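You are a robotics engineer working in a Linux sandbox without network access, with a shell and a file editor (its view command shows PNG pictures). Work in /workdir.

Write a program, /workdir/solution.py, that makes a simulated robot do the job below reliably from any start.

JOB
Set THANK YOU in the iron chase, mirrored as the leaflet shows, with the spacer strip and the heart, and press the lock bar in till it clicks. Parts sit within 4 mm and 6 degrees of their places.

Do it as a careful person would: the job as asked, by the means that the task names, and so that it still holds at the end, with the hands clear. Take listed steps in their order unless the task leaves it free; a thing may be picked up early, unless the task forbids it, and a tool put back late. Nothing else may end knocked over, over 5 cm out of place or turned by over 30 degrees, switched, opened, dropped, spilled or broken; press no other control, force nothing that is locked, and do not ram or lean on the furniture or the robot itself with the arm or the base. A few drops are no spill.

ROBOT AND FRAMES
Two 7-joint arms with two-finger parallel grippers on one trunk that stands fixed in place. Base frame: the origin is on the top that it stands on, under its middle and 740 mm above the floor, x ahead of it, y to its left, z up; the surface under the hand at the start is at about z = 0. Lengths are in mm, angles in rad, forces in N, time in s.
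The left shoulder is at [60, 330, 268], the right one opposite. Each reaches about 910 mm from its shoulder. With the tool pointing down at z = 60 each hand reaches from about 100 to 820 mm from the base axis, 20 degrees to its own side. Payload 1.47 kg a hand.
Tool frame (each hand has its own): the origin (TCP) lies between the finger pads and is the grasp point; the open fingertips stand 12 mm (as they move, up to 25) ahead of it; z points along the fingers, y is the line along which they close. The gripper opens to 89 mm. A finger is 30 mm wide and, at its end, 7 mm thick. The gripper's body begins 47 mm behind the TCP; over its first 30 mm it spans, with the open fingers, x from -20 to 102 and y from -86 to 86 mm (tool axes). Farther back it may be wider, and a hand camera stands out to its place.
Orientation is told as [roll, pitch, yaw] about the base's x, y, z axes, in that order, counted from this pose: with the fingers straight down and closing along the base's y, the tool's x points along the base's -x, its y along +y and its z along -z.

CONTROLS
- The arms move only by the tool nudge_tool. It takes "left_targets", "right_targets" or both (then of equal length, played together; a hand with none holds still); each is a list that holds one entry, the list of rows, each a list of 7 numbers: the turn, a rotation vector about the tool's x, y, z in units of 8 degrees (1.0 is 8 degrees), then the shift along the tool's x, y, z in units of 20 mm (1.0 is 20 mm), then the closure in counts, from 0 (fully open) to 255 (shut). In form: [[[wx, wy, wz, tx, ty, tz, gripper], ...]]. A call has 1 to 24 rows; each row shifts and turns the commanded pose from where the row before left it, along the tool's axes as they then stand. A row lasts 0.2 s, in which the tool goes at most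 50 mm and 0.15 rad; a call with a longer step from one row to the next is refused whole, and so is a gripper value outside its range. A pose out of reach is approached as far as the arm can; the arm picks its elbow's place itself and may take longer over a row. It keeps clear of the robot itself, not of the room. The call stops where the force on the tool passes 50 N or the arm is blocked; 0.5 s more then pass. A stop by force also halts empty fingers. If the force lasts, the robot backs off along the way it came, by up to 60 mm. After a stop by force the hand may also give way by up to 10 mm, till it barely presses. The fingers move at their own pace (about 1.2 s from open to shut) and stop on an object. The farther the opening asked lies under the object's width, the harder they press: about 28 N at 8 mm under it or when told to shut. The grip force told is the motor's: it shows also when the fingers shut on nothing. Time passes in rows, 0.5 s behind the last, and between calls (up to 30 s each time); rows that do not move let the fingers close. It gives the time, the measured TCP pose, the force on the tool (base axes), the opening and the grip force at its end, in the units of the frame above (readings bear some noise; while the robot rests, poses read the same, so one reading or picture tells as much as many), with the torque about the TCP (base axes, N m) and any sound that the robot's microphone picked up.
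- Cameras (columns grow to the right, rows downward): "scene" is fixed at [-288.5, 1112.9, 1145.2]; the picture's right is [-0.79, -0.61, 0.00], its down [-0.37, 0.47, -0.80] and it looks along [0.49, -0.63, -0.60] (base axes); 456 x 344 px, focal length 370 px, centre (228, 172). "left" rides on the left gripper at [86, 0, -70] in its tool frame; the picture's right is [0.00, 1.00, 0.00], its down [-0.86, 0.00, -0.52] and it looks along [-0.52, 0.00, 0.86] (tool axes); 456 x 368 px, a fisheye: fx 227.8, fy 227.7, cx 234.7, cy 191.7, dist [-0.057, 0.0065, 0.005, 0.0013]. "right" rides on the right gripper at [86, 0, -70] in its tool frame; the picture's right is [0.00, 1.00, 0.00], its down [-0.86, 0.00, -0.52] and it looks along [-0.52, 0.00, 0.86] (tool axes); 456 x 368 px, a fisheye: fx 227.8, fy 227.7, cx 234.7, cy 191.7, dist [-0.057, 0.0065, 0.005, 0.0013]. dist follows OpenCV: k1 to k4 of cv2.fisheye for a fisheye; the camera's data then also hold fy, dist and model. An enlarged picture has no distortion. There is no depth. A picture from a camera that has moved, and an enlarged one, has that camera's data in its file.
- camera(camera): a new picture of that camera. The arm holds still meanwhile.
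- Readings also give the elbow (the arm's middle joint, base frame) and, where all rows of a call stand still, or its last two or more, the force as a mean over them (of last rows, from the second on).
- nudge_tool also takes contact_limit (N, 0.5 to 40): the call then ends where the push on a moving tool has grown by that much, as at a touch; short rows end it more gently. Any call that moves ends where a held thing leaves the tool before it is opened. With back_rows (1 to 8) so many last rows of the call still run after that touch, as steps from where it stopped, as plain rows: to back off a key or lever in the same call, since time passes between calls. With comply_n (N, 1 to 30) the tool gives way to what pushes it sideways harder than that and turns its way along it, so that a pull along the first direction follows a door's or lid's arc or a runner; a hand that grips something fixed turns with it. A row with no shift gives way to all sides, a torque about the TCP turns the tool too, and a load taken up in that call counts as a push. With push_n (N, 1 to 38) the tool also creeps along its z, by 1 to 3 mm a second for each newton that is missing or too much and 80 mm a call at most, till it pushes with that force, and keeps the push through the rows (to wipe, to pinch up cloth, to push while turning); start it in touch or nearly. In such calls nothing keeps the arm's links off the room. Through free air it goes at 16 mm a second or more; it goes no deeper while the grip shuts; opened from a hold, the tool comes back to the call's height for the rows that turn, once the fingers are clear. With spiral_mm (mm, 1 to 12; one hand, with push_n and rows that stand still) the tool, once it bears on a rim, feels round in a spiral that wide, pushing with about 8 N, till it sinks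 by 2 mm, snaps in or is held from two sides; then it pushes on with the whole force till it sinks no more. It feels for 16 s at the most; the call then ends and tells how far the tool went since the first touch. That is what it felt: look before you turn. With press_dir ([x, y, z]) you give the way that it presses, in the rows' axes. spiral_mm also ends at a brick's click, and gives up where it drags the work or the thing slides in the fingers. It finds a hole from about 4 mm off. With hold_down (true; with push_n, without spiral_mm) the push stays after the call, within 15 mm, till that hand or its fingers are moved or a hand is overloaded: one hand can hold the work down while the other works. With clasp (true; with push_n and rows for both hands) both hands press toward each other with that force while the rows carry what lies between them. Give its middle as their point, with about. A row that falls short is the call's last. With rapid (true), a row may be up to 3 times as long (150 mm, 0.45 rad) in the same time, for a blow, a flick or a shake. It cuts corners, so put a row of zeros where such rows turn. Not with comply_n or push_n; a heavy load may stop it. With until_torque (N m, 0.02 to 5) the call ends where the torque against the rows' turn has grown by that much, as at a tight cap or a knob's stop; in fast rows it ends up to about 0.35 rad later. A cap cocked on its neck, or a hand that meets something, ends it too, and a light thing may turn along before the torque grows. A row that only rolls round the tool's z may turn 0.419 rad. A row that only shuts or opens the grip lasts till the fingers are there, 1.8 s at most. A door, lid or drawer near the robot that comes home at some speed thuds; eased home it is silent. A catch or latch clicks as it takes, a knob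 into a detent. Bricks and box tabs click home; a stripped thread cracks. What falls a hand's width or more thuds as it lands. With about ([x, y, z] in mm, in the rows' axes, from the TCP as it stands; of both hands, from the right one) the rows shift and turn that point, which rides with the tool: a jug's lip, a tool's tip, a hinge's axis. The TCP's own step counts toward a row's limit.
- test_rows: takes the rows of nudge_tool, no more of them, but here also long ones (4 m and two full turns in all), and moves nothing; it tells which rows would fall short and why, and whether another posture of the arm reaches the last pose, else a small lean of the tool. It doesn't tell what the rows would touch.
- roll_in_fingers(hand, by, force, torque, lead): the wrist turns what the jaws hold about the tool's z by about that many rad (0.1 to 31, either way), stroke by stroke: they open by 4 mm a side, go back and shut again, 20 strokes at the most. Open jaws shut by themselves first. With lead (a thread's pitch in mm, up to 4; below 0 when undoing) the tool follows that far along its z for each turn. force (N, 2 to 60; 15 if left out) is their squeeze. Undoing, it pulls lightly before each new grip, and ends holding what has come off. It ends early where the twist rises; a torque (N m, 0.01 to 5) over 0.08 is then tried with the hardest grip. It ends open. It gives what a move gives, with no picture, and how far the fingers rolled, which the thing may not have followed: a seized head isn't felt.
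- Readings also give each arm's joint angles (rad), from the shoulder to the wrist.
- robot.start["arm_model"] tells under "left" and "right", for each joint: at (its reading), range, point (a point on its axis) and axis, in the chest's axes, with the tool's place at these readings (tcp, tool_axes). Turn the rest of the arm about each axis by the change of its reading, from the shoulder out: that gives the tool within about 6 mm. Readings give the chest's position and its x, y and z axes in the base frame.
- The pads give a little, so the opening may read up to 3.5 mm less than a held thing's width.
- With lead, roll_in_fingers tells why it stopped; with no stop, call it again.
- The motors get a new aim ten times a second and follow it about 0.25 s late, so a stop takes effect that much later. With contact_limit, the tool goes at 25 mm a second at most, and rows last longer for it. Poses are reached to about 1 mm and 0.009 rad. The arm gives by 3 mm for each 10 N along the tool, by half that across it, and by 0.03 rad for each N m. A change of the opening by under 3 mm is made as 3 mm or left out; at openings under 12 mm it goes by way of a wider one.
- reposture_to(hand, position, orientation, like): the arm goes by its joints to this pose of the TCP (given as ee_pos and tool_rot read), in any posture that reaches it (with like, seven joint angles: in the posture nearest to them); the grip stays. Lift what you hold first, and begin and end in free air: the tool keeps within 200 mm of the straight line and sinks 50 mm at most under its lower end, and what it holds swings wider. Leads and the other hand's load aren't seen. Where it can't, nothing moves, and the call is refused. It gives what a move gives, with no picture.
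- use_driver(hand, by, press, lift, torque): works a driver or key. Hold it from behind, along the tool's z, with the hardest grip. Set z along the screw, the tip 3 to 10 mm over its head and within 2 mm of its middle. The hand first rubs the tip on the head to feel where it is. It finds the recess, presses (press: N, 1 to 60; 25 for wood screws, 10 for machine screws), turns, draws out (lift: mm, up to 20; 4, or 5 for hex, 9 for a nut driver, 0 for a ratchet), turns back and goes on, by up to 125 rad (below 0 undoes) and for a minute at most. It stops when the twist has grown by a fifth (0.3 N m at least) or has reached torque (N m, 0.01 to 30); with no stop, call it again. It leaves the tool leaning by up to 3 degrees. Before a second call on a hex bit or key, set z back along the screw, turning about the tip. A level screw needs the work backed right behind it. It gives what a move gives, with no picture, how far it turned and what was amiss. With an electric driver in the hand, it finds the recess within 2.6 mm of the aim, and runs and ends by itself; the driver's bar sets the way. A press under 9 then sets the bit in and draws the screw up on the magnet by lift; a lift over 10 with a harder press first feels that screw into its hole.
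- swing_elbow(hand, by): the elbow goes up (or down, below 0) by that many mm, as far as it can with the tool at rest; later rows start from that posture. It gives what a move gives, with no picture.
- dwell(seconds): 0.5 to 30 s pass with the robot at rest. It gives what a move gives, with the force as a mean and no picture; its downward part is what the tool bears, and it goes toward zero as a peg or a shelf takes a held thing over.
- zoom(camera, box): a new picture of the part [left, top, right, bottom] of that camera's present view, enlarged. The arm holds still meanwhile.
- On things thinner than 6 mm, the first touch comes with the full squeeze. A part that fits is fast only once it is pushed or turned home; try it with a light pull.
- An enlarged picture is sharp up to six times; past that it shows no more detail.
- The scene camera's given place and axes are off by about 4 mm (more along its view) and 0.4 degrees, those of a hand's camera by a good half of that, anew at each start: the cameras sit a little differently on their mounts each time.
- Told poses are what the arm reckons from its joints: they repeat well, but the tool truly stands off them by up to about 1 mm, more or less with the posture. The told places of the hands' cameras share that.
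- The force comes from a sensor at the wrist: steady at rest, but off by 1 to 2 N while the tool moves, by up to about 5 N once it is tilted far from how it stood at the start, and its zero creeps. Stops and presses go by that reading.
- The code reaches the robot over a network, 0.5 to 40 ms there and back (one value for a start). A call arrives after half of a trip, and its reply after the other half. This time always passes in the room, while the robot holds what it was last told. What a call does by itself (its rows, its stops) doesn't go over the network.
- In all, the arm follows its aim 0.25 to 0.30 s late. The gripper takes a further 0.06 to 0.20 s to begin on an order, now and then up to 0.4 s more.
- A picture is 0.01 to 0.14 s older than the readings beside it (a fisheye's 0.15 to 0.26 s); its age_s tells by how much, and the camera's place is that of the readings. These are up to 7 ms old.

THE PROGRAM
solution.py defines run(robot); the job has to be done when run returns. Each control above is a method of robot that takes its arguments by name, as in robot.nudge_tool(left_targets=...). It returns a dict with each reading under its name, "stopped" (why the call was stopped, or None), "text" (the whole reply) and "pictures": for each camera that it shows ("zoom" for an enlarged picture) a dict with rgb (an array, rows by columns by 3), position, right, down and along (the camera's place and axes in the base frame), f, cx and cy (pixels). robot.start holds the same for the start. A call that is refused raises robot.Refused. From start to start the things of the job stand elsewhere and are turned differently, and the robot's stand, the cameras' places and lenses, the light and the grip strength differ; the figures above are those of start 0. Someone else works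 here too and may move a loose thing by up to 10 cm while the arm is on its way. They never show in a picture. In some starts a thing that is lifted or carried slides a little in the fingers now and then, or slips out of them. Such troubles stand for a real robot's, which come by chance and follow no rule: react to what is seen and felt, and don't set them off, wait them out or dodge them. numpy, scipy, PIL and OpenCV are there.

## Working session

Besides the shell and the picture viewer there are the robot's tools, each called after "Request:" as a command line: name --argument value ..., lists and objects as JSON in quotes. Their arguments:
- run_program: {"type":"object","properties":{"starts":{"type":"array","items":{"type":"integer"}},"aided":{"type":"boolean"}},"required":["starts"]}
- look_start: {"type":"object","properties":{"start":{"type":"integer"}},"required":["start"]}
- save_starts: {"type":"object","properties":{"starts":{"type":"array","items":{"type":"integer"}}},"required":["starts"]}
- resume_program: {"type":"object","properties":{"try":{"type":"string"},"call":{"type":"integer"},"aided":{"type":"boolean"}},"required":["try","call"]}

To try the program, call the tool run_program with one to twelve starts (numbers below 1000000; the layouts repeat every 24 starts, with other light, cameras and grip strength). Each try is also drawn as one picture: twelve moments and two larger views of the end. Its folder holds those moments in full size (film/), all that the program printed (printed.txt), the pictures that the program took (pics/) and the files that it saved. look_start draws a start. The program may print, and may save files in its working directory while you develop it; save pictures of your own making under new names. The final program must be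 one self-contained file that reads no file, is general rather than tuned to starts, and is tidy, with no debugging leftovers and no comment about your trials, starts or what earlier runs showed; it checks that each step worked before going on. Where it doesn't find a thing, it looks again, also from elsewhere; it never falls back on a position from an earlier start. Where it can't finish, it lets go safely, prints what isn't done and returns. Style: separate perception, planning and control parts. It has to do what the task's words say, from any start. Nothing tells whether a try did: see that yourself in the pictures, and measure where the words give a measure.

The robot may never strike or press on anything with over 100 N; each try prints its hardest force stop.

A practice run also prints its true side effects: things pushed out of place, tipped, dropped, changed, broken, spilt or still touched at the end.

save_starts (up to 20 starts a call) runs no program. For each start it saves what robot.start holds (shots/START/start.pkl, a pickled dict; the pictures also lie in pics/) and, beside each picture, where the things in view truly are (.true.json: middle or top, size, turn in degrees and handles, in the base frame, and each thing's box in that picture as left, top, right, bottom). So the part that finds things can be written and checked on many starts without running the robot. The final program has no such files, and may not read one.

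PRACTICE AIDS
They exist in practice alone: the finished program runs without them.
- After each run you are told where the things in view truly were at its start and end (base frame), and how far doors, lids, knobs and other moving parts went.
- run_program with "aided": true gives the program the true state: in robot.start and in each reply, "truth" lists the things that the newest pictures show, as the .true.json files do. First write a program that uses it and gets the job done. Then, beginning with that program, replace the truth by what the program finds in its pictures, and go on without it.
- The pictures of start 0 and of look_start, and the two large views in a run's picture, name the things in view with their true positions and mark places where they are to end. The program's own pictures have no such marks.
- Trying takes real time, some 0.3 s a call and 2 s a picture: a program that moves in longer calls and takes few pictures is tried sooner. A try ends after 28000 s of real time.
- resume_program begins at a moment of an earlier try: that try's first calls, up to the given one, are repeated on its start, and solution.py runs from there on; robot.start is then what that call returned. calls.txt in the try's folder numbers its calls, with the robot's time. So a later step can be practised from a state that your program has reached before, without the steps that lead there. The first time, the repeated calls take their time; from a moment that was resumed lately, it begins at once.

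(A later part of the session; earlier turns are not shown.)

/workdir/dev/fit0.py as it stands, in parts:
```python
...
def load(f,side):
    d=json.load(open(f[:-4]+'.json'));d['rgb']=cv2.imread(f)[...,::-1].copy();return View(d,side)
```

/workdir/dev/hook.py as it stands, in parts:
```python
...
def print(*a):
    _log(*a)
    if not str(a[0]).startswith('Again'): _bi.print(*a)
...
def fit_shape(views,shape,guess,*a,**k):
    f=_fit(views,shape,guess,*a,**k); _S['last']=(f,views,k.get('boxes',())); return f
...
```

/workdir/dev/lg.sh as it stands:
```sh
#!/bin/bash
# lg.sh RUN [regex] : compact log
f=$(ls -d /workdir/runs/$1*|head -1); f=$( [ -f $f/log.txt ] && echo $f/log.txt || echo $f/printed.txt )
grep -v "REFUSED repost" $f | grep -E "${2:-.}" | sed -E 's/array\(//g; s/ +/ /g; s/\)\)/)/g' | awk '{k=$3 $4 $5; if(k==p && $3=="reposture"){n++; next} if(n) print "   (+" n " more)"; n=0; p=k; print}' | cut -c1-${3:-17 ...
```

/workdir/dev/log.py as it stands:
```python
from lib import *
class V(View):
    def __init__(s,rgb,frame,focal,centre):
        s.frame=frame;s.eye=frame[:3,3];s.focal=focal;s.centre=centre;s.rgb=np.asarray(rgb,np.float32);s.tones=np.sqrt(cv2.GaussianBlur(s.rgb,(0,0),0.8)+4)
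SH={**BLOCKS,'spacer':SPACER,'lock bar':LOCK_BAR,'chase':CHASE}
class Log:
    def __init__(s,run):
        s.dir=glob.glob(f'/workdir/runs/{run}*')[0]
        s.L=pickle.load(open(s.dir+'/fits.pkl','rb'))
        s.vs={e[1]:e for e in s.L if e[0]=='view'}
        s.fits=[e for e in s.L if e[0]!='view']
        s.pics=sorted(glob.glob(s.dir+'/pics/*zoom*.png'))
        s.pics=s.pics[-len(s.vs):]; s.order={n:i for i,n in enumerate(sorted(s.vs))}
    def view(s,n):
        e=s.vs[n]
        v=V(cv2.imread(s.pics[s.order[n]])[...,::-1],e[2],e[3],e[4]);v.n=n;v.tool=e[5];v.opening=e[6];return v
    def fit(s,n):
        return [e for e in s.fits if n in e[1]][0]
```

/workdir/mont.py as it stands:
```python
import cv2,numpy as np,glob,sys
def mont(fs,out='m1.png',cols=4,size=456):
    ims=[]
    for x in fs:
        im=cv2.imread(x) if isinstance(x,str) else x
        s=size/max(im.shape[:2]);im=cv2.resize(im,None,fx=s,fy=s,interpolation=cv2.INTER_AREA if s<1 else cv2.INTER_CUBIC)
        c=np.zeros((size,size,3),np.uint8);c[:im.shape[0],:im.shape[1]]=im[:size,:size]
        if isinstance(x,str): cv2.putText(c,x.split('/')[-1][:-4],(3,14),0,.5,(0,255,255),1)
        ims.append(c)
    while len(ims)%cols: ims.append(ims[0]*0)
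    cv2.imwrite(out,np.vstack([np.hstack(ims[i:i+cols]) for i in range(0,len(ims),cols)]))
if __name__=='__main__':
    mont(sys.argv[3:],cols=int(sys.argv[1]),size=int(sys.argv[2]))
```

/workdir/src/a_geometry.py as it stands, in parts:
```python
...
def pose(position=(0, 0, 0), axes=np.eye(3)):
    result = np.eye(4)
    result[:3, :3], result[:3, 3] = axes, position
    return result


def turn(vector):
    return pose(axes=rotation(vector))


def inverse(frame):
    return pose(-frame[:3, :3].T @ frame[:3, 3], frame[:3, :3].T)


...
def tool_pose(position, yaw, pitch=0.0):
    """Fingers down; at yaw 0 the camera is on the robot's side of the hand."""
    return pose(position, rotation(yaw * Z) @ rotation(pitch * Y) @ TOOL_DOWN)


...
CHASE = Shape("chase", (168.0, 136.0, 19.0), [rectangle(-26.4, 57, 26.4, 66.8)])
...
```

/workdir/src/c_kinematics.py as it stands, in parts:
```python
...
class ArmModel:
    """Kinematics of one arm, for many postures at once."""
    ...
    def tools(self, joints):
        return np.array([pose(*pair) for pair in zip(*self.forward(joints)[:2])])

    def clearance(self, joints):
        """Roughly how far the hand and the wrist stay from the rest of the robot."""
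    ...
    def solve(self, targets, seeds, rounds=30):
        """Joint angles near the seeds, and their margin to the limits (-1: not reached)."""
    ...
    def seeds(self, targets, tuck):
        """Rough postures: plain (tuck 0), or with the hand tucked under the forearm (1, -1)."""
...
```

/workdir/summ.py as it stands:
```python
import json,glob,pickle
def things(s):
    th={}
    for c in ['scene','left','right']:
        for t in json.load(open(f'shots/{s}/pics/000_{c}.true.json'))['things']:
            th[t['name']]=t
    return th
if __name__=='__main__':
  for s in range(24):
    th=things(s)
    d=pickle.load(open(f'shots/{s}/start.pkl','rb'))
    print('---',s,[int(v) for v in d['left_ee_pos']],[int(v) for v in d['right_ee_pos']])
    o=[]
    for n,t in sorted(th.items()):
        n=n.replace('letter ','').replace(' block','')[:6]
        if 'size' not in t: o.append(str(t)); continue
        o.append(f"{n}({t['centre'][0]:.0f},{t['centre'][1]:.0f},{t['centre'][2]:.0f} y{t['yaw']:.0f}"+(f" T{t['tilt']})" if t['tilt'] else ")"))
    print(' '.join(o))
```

```bash
cd /workdir; dev/lg.sh 019_start3 'Again|press|!' 150; dev/lg.sh 019_start3 'measure|SEATED|chase' 175 | tail -42 | grep -v SEATED | cut -d' ' -f1,3-9,13-
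```

```text
#337 535s Again: the A does not lie flat in its slot.
#337 535s Again: no way to take the A.
#407 632s Again: no way to take the A.
#488 762s Again: the A does not lie flat in its slot.
#488 762s Again: no way to take the A.
#655 1012s ! nudge_ heard: snap [-2.7, 6.1, 18.7]
#655 1012s press True [-2.7 6.1 18.7]
#665 1023s Again: the A does not lie flat in its slot.
#278 measure U True 0.93 (293.8,-407.8,17.8 y149.1 T0.3) vs guess [-2.18 0.37 -0.12 r[-0.1 -0.3 -0.2]]
#288 chase 0.77 371 (261.3,-18.8,16.4 y-22.1 T0.3) true(262,-17,18.0 -1.07 -0.83 r[ 0.1 0.1 -0.2]]
#298 measure U True 0.83 (250.3,-33.4,21.7 y-24.7 T0.5) vs guess [-3.13 -0.84 0.91 r[-0.4 -0.5 -2.7]]
#307 measure heart True 0.88 (500.4,-38.4,18.5 y50.5 T1.3) vs guess [0.85 -0.95 0.47 r[-1.2 -0.5 -0.2]]
#316 chase 0.75 329 (261.8,-17.7,17.6 y-22.0 T0.3) true(262,-17,18.0 1.17 1.21 r[0. 0. 0.1]]
#329 measure heart True 0.93 (214.1,-16.5,23.5 y-21.8 T0.4) vs guess [-2.61 0.17 1.47 r[-0.3 0.4 0.1]]
#334 chase 0.84 406 (260.9,-17.2,18.1 y-22.0 T0.3) true(262,-17,18.0 0.14 0.45 r[-0. -0.1 0. ]]
#335 measure T True 0.88 (327.0,-7.7,23.5 y-22.0 T2.2) vs guess [0.09 -0.56 0.69 r[-1.7 -1.6 -0.1]]
#336 measure H True 0.91 (301.1,3.4,21.6 y-22.0 T1.6) vs guess [-0.57 0.05 -1.14 r[ 0.3 1.5 -0.1]]
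#337 measure A True 0.88 (275.4,13.0,23.9 y-21.5 T4.5) vs guess [1.03 -0.63 1.14 r[-2. -4.2 0.4]]
#343 world [548. 59. 480.] chase (260.9,-17.2,18.1 y-22.0 off []
#343 world [548. 59. 480.] chase (260.9,-17.2,18.1 y-22.0 off []
#407 world [548. 59. 480.] chase (260.9,-17.2,18.1 y-22.0 off []
#416 world [548. 59. 480.] chase (260.9,-17.2,18.1 y-22.0 off []
#416 world [548. 59. 480.] chase (260.9,-17.2,18.1 y-22.0 off []
#485 world [548. 59. 480.] chase (260.9,-17.2,18.1 y-22.0 off []
#488 measure A True 0.90 (274.8,14.5,21.7 y-21.5 T4.3) vs guess [-0.11 0.53 -1.08 r[-1.1 -4.2 0.4]]
#495 world [548. 59. 480.] chase (260.9,-17.2,18.1 y-22.0 off [('lock bar', '(244.4,-61.0,22.8 y157.9 T179.7)', 'true(462,461,16.0 y93 T90)')]
#495 world [548. 59. 480.] chase (260.9,-17.2,18.1 y-22.0 off [('lock bar', '(244.4,-61.0,22.8 y157.9 T179.7)', 'true(462,461,16.0 y93 T90)')]
#561 world [548. 59. 480.] chase (260.9,-17.2,18.1 y-22.0 off []
#564 measure A True 0.85 (275.2,14.1,22.1 y-21.9 T2.7) vs guess [0.43 0.33 -0.64 r[-0.3 -2.6 0.1]]
#572 measure lock bar True 0.86 (461.0,460.4,16.0 y92.6 T90) vs guess [0.47 -0.06 -0.68 r[179.9 0.3 -0. ]]
#577 measure lock bar True 0.70 (460.5,461.3,16.0 y92.8 T90) vs guess [0.86 -0.08 -0.51 r[0.1 0.3 0.1]]
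#620 measure lock bar True 0.85 (401.0,75.6,18.5 y0.3 T0) vs guess [1.18 0.59 -0.18 r[ 0.1 -0.8 0.1]]
#631 chase 0.82 245 (261.7,-17.1,17.3 y-21.9 T0.3) true(262,-17,18.0 0.41 -0.75 r[-0. 0. 0.]]
#641 chase 0.89 311 (261.6,-17.0,17.7 y-22.0 T0.3) true(262,-17,18.0 0.05 0.38 r[ 0. 0. -0.]]
#643 measure lock bar True 0.85 (244.5,-60.2,22.5 y-21.6 T0) vs guess [0.36 -0.61 0.04 r[0. 0.1 0.4]]
#648 chase 0.89 270 (261.7,-17.3,17.6 y-22.0 T0.3) true(262,-17,18.0 -0.21 -0.05 r[-0. -0. -0.]]
#662 chase 0.87 323 (260.8,-17.7,17.7 y-21.9 T0.3) true(262,-18,18.0 -0.75 0.11 r[-0.1 -0.1 0.1]]
#663 measure T True 0.88 (327.0,-7.9,23.4 y-22.0 T1.7) vs guess [0.06 -0.31 0.89 r[-1.5 -1.1 -0.1]]
#664 measure H True 0.91 (301.2,3.1,21.5 y-22.0 T1.5) vs guess [-0.51 0.28 -0.93 r[ 0.3 1.6 -0.1]]
#665 measure A True 0.88 (275.5,12.8,23.7 y-21.5 T4.5) vs guess [1.10 -0.35 1.33 r[-1.8 -4.1 0.4]]
#665 Not done: A; the A is out the locked chase.
```

```bash
cd /workdir; dev/lg.sh 019_start6 'chase' 175 | head -12 | cut -d' ' -f1,3-; cd dev; cat v.py | head -30; python3 v.py 019_start6 240 244 251
```

```text
#33 world [ 491. -233. 188.] chase (150.2,-499.9,19.3 y167.4 T5.0) missing [] off []
#38 chase 0.89 599 (150.0,-499.4,17.9 y167.5 T4.9) true(151,-498,17.0 y167 T4) [0.46 -0.44 -1.35 r[-0.1 -0.1 0.1]]
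#58 chase 0.77 182 (150.5,-498.5,16.9 y167.4 T4.9) true(151,-498,17.0 y167 T4) [-0.22 -0.98 -1.03 r[-0. -0. -0.1]]
#82 chase 0.79 611 (149.9,-499.2,17.2 y167.3 T4.7) true(150,-499,17.0 y167 T4) [0.46 0.84 0.36 r[-0. -0.2 -0.2]]
#110 world [ 491. -233. 188.] chase (149.9,-499.2,17.2 y167.3 T4.7) missing [] off []
#124 chase 0.85 333 (150.1,-499.3,16.8 y167.6 T4.6) true(150,-499,17.0 y167 T4) [-0.25 0.06 -0.42 r[-0.1 -0.1 0.3]]
#148 chase 0.68 446 (150.1,-499.7,17.4 y167.5 T4.6) true(150,-499,17.0 y167 T4) [-0.11 0.38 0.64 r[-0. -0. -0.1]]
#173 chase 0.70 337 (149.2,-499.8,16.8 y167.5 T4.4) true(150,-499,17.0 y167 T4) [0.87 0.24 -0.59 r[-0. -0.2 0. ]]
#202 chase 0.68 505 (149.4,-499.9,16.9 y167.3 T4.4) true(150,-499,17.0 y167 T4) [-0.21 0.11 0.07 r[ 0. -0. -0.3]]
#214 chase 0.84 458 (149.9,-499.4,16.8 y167.3 T4.6) true(150,-499,17.0 y167 T4) [-0.34 -0.62 -0.08 r[-0.1 0.1 0. ]]
#224 chase 0.92 377 (149.5,-498.7,16.8 y167.3 T4.6) true(150,-499,17.0 y167 T4) [0.58 -0.61 0.01 r[ 0. 0. -0.]]
#240 chase 0.88 272 (141.6,-495.1,12.0 y167.3 T4.6) true(150,-499,17.0 y167 T4) [8.83 -1.69 -4.15 r[ 0. -0. -0.]]
from log import *
L=Log(sys.argv[1]);ims=[]
for n in map(int,sys.argv[2:]):
    e=L.fit(n)
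    for k in e[1]:
        v=L.view(k); im=drawfit(v,SH[e[2]],e[3],k=2,boxes=e[6]); cv2.putText(im,f'{k} {e[0]} {e[2]} {e[4]:.2f}',(5,40),0,1.2,(0,0,255),3); ims.append(im)
mont(ims,'/workdir/m1.png',4 if len(ims)>6 else 3 if len(ims)>4 else len(ims),400 if len(ims)>6 or len(ims)==4 else 500)
```

View /workdir/m1.png

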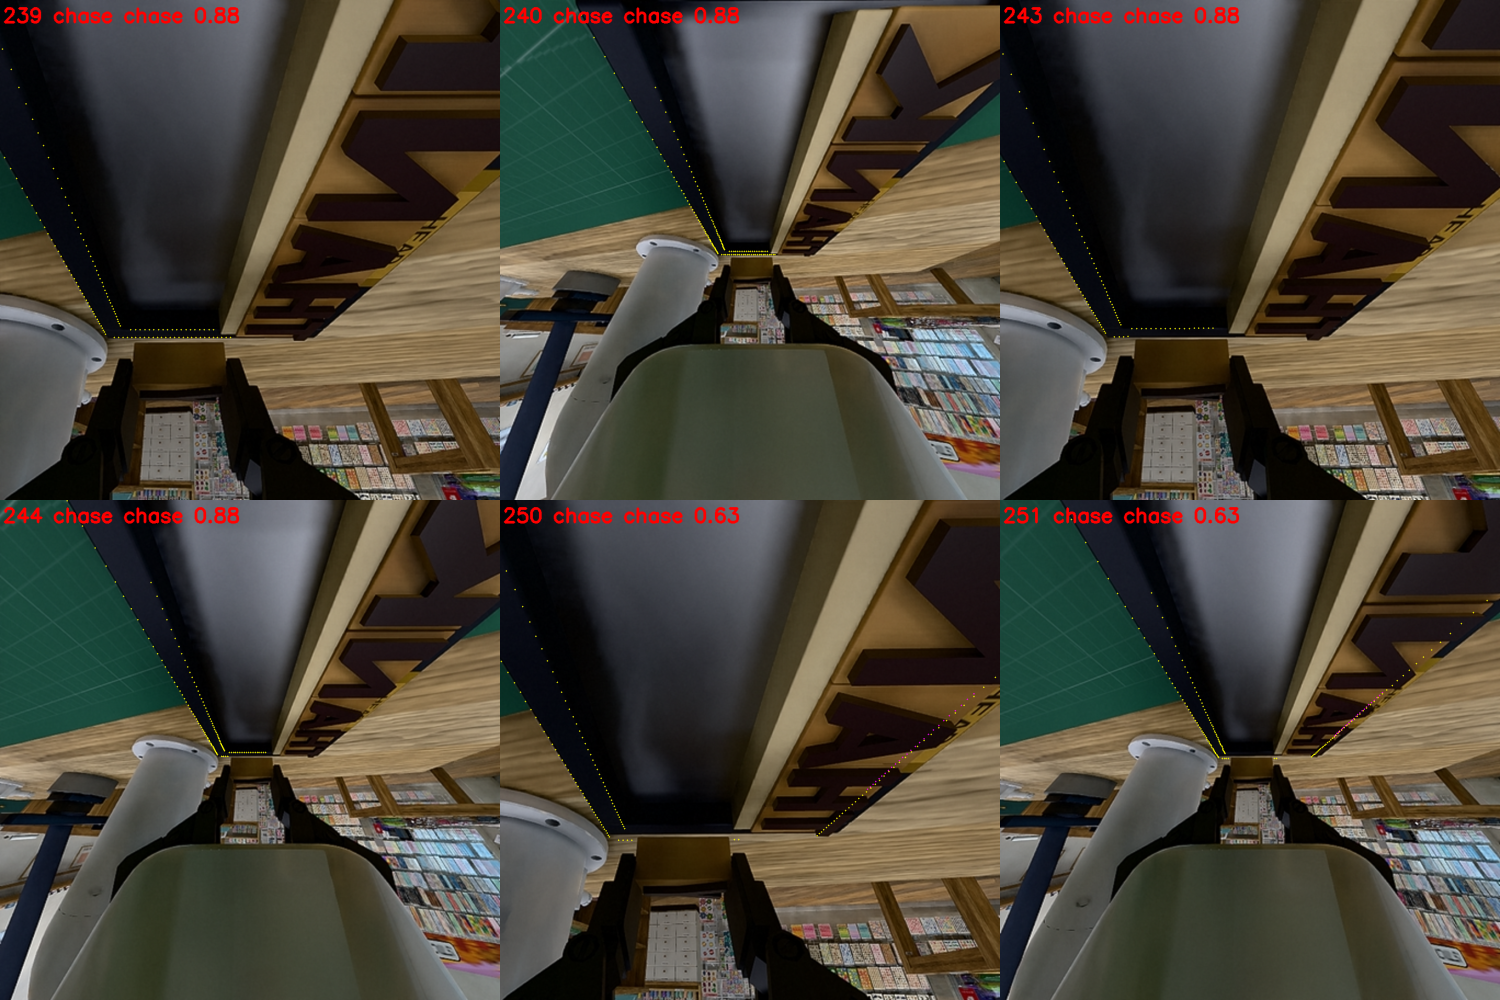

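```bash
cd /workdir/dev; cat log.py | head -20; cat > t21.py <<'EOF'
from log import *
for run in sys.argv[1:]:
    L=Log(run);E=[e for e in pickle.load(open(f'/workdir/runs/{run}/fits.pkl','rb')) if e[0]=='chase']
    prior=E[0][3];o=[]
    for e in E[1:15]:
        views=[L.view(k) for k in e[1]];r=[]
        for s in (0.12,0.3):
            f=fit_shape(views,CHASE,prior,2.5,boxes=e[6],slack=(s,s,s*0.7,3e-4,3e-4,s/50))
            r.append(f"{f.score:.2f} {(inverse(prior)@f.frame)[:3,3].round(1)}")
        bad=[fit_shape(views,CHASE,prior@d,2.5,boxes=e[6],slack=(.2,.2,.14,3e-4,3e-4,.004)).score for d in (pose(6*X),pose(6*Y),turn(.087*X),turn(.087*Y))]
        print(run[-7:],e[1][-1],f'h{(views[0].eye-prior[:3,3])[2]:.0f}',*r,f'| was {e[4]:.2f}',(inverse(prior)@e[3])[:3,3].round(1),'bad',np.round(bad,1))
EOF
python3 t21.py 019_start6 019_start3 | sed -E 's/ +/ /g'
```

```text
from lib import *
class V(View):
    def __init__(s,rgb,frame,focal,centre):
        s.frame=frame;s.eye=frame[:3,3];s.focal=focal;s.centre=centre;s.rgb=np.asarray(rgb,np.float32);s.tones=np.sqrt(cv2.GaussianBlur(s.rgb,(0,0),0.8)+4)
SH={**BLOCKS,'spacer':SPACER,'lock bar':LOCK_BAR,'chase':CHASE}
class Log:
    def __init__(s,run):
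        s.dir=glob.glob(f'/workdir/runs/{run}*')[0]
        s.L=pickle.load(open(s.dir+'/fits.pkl','rb'))
        s.vs={e[1]:e for e in s.L if e[0]=='view'}
        s.fits=[e for e in s.L if e[0]!='view']
        s.pics=sorted(glob.glob(s.dir+'/pics/*zoom*.png'))
        s.pics=s.pics[-len(s.vs):]; s.order={n:i for i,n in enumerate(sorted(s.vs))}
    def view(s,n):
        e=s.vs[n]
        v=V(cv2.imread(s.pics[s.order[n]])[...,::-1],e[2],e[3],e[4]);v.n=n;v.tool=e[5];v.opening=e[6];return v
    def fit(s,n):
        return [e for e in s.fits if n in e[1]][0]
_start6 58 h162 0.55 [-0.1 -0. 0.1] 0.60 [-0.2 -0.4 0. ] | was 0.77 [-0.2 -1. -1. ] bad [0.5 0.4 0.6 0.4]
_start6 82 h85 0.72 [ 0. -0.1 -0.1] 0.75 [ 0.2 -0.2 -0.4] | was 0.79 [ 0.2 -0.1 -0.7] bad [0.5 0.3 0.4 0.4]
_start6 124 h154 0.68 [-0.1 0.2 -0.2] 0.76 [-0.1 0. -0.7] | was 0.85 [-0. -0.1 -1.1] bad [0.5 0.2 0.3 0.4]
_start6 148 h115 0.58 [-0.3 0.1 -0.1] 0.65 [-0.5 0.2 -0.4] | was 0.68 [-0.1 0.3 -0.5] bad [0.4 0.3 0.2 0.3]
_start6 173 h147 0.62 [-0.2 0.2 -0.1] 0.63 [-0.2 0.2 -0.1] | was 0.70 [ 0.8 0.5 -1. ] bad [0.3 0.4 0.3 0.2]
_start6 202 h110 0.64 [ 0. 0.1 -0.1] 0.66 [ 0.1 0.2 -0.3] | was 0.68 [ 0.5 0.6 -1. ] bad [0.6 0.3 0.5 0.3]
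_start6 214 h120 0.81 [-0.1 -0. -0.2] 0.85 [ 0.3 -0. -0.6] | was 0.84 [ 0.2 0. -1. ] bad [0.5 0.3 0.4 0.4]
_start6 224 h134 0.73 [ 0.2 -0.2 -0.1] 0.94 [ 0.9 -0.6 -0.7] | was 0.92 [ 0.8 -0.6 -1. ] bad [0.7 0.3 0.3 0.5]
_start6 240 h83 0.67 [-0. -0.1 -0.1] 0.73 [ 0.2 0.1 -0.3] | was 0.88 [ 9.6 -2.3 -5.1] bad [0.6 0.2 0.3 0.4]
_start6 244 h78 0.61 [ 0.1 0.1 -0. ] 0.65 [ 0.3 0.2 -0.1] | was 0.88 [15.2 -3. -6.5] bad [0.6 0.2 0.4 0.3]
_start6 251 h77 0.54 [ 0. -0.1 -0. ] 0.61 [ 0.3 -0.2 -0.1] | was 0.63 [22.2 -3.4 -5.8] bad [0.5 0.3 0.2 0.3]
_start6 258 h77 0.64 [ 0. -0.1 -0.1] 0.69 [ 0.4 0.3 -0.4] | was 0.67 [23.9 -2.9 -5.8] bad [0.5 0.3 0.3 0.3]
_start6 292 h77 0.57 [ 0.1 -0. 0. ] 0.62 [ 0.6 -0.2 -0.3] | was 0.74 [12.7 -3.7 -5.7] bad [0.6 0.3 0.2 0.3]
_start6 296 h78 0.47 [ 0. -0.1 0. ] 0.58 [ 0.2 -0.1 -0.7] | was 0.71 [12.5 -0.3 -1.3] bad [0.6 0.2 0.2 0.2]
_start3 56 h136 0.84 [ 0.3 -0.3 0.1] 0.85 [ 0.4 -0.3 0.1] | was 0.86 [ 0.4 -0.3 0.2] bad [0.5 0.5 0.3 0.3]
_start3 84 h138 0.28 [-0. -0.4 0. ] 0.80 [ 1.1 -1.6 -0. ] | was 0.84 [ 1.1 -1.9 -0.3] bad [0.6 0.1 0.2 0.2]
_start3 111 h137 0.91 [ 0.5 -0.6 0.2] 0.93 [ 0.6 -0.6 0.2] | was 0.93 [ 0.6 -0.7 0.2] bad [0.8 0.3 0.3 0.4]
_start3 140 h136 0.11 [0. 0. 0.] 0.67 [ 0.7 -1.6 0.2] | was 0.71 [ 1.3 -1.7 0.1] bad [0.5 0.1 0.2 0.2]
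_start3 168 h134 0.49 [-0. 0.1 0. ] 0.67 [0.9 0.2 0.2] | was 0.71 [0.9 0.3 0. ] bad [0.4 0.3 0.3 0.2]
_start3 198 h131 0.84 [-0.2 -0.2 0.3] 0.95 [ 1.4 -0.2 0.5] | was 0.95 [ 1.5 -0.2 0.5] bad [0.7 0.2 0.5 0.4]
_start3 211 h133 0.74 [-0.3 0. -0.1] 0.78 [-0.4 0.1 -0.3] | was 0.78 [-0.3 0.2 -0.4] bad [0.5 0.4 0.2 0.2]
_start3 221 h145 0.65 [ 0.1 -0.1 -0. ] 0.65 [ 0.1 -0.1 -0. ] | was 0.67 [ 0.3 -0.1 -0.1] bad [0.5 0.3 0.3 0.4]
_start3 236 h133 0.70 [ 0. -0. 0.2] 0.88 [1.1 0. 0.4] | was 0.90 [ 1.3 -0. 0.4] bad [0.7 0.2 0.4 0.5]
_start3 260 h83 0.75 [ 0.2 -0.3 0.1] 0.78 [ 0.4 -0.4 0.2] | was 0.79 [ 0. -0.7 -0. ] bad [0.5 0.4 0.2 0.2]
_start3 288 h135 0.11 [-0.1 0. -0. ] 0.71 [ 1. -1.6 -0.5] | was 0.77 [ 1.4 -1.8 -0.9] bad [0.3 0.2 0.1 0.4]
_start3 316 h133 0.41 [ 0.1 -0.1 0.1] 0.49 [-0.1 -0.4 0.5] | was 0.75 [ 1.4 -0.6 0.3] bad [0.4 0.2 0.2 0.3]
_start3 334 h219 0.88 [ 0.4 -0.4 0.2] 0.90 [ 0.5 -0.5 0.4] | was 0.84 [ 0.4 -0.5 0.8] bad [0.6 0.3 0.4 0.5]
_start3 631 h139 0.61 [-0. -0. 0.1] 0.80 [ 0.9 -0.1 0.3] | was 0.82 [ 1. -0.1 0.1] bad [0.6 0.3 0.4 0.4]
```

```bash
cd /workdir/dev; cat plan.py | head -60; cat > t22.py <<'EOF'
from lib import *
s=pickle.load(open('/workdir/shots/0/start.pkl','rb'))
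m=ArmModel(s['arm_model']['left'],np.array(s['chest position']))
for j2,j4 in ((-.3,2.45),(-.5,2.5),(-.4,2.3),(-.6,2.6),(-.5,2.7)):
    J=np.array([[0,j2,0,j4,r,0,0] for r in (0,1.4,2.8)]);print(j2,j4,(m.tools(J)[:,:3,3]-[60,330,0]).round().tolist(),m.clearance(J).round())
for r,z in ((380,230),(330,200),(300,180),(480,340)):
  for t in (0,1):
    T=tool_pose((60+r,330,z),np.pi*(t==0))[None];J,mg=m.solve(T,m.seeds(T,t));print(r,z,t,J.round(2),mg.round(2),m.clearance(J).round())
EOF
python3 t22.py
```

```text
import os;os.environ['OMP_NUM_THREADS']='1';os.environ['OPENBLAS_NUM_THREADS']='1'
exec(open('dev/lib.py').read())
from summ import things
ALL={**BLOCKS,'spacer':SPACER,'lock bar':LOCK_BAR,'chase':CHASE}
def world_of(s):
    d=pickle.load(open(f'shots/{s}/start.pkl','rb'));T={short(k):v for k,v in things(s).items()}
    M={k:ArmModel(d['arm_model'][k],np.array(d['chest position'])) for k in('left','right')}
    w=World([m.base for m in M.values()]);m=T.get('green work mat',dict(centre=[310,{11:100,13:-200,19:150,21:200}.get(s,0),4]))
    w.mat=(pose(m['centre']),np.array([150,460,4.]));l=T.get('wood type leaflet',dict(centre=np.add(m['centre'],[274,190,0])))['centre'];w.leaflet=(l[0]-97,l[1]-210,l[1]+210)
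    for n,sh in ALL.items():
        if n not in T: continue
        F=truepose(T[n],sh);t=np.radians(T[n]['tilt'])
        if t>1.2: F=F@turn(np.pi/2*X)
        elif t:
            d=F[:2,3]-m['centre'][:2];o=X*np.sign(d[0]) if 150-abs(d[0])<460-abs(d[1]) else Y*np.sign(d[1])
            F[:3,:3]=rotation(np.cross(Z,o)*t)@F[:3,:3]
        if sh is CHASE: w.chase=F
        else: w.loose[sh]=F
    return w,Planner(w,M)
def one(s):
    w,P=world_of(s);o=[];t0=time.time()
    for sh in STEPS:
        if sh not in w.loose: o.append(sh.name[:2]+':?');w.seated[sh]=np.array([-.7,-.7]);continue
        txt=sh.name[:2]+':'
        for k in range(4):
            tr=P.transfers(sh)
            if not tr: txt+='NONE';break
            t=tr[0];txt+=f"{t.side[0]}{t.cost:.0f}"+'t'*abs(tuck_of(P.models[t.side].postures([t.frame@t.grasp])[0][0]))+('~' if abs(t.grasp[2,0])>.1 else '')
            if t.goal is not None: w.loose[sh]=t.goal;txt+='>'
            elif sh in STRIPS and upper_axis(t.frame)[2]<1:
                off,g=P.meeting(sh,t.side,t.grasp);ot='left' if t.side=='right' else 'right'
                c=P.models[t.side].postures([off])[1][0]+P.models[ot].postures([off@inverse(t.grasp)@g@pose(-150*Z)],[off@inverse(t.grasp)@g])[1][0]
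                del w.loose[sh];goal=P.resting_place(ot,sh,g);txt+=f'H{c:.0f}'
                if goal is None: txt+='NOPLACE';break
                w.loose[sh]=goal
            else: break
        w.loose.pop(sh,None);w.seated[sh]=np.array([-.7,-.7]);o.append(txt)
    return f"{s} {time.time()-t0:.0f}s "+' '.join(o)
if __name__=='__main__':
  from multiprocessing import Pool
  for o in Pool(2).imap(one,[int(a) for a in sys.argv[1:]] or range(24)): print(o)
-0.3 2.45 [[541.0, 0.0, 369.0], [506.0, 75.0, 317.0], [460.0, 26.0, 246.0]] [208. 180. 154.]
-0.5 2.5 [[505.0, 0.0, 445.0], [479.0, 75.0, 387.0], [444.0, 26.0, 311.0]] [197. 168. 141.]
-0.4 2.3 [[541.0, 0.0, 513.0], [521.0, 75.0, 453.0], [494.0, 26.0, 374.0]] [237. 213. 190.]
-0.6 2.6 [[477.0, 0.0, 434.0], [451.0, 75.0, 377.0], [416.0, 26.0, 300.0]] [174. 142. 112.]
-0.5 2.7 [[472.0, 0.0, 328.0], [435.0, 75.0, 277.0], [385.0, 26.0, 208.0]] [145. 114.  82.]
380 230 0 [[ 0.   -0.3  -0.    2.34 -0.    1.1   0.  ]] [0.82] [230.]
380 230 1 [[ 2.21 -0.42 -1.92  1.8   2.72 -1.22  0.41]] [0.33] [161.]
330 200 0 [[ 0.   -0.45 -0.    2.56 -0.    1.04  0.  ]] [0.6] [185.]
330 200 1 [[ 1.9  -0.3  -1.69  2.06  2.8  -1.07  0.37]] [0.25] [100.]
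300 180 0 [[ 0.   -0.54 -0.    2.68 -0.    1.    0.  ]] [0.48] [151.]
300 180 1 [[ 1.65 -0.28 -1.45  2.21  2.8  -1.    0.39]] [0.25] [68.]
480 340 0 [[ 0.    0.01 -0.    1.71  0.    1.42  0.  ]] [1.44] [281.]
480 340 1 [[ 2.85 -0.78 -2.26  0.76  2.56 -1.78  0.28]] [-0.12] [116.]
```

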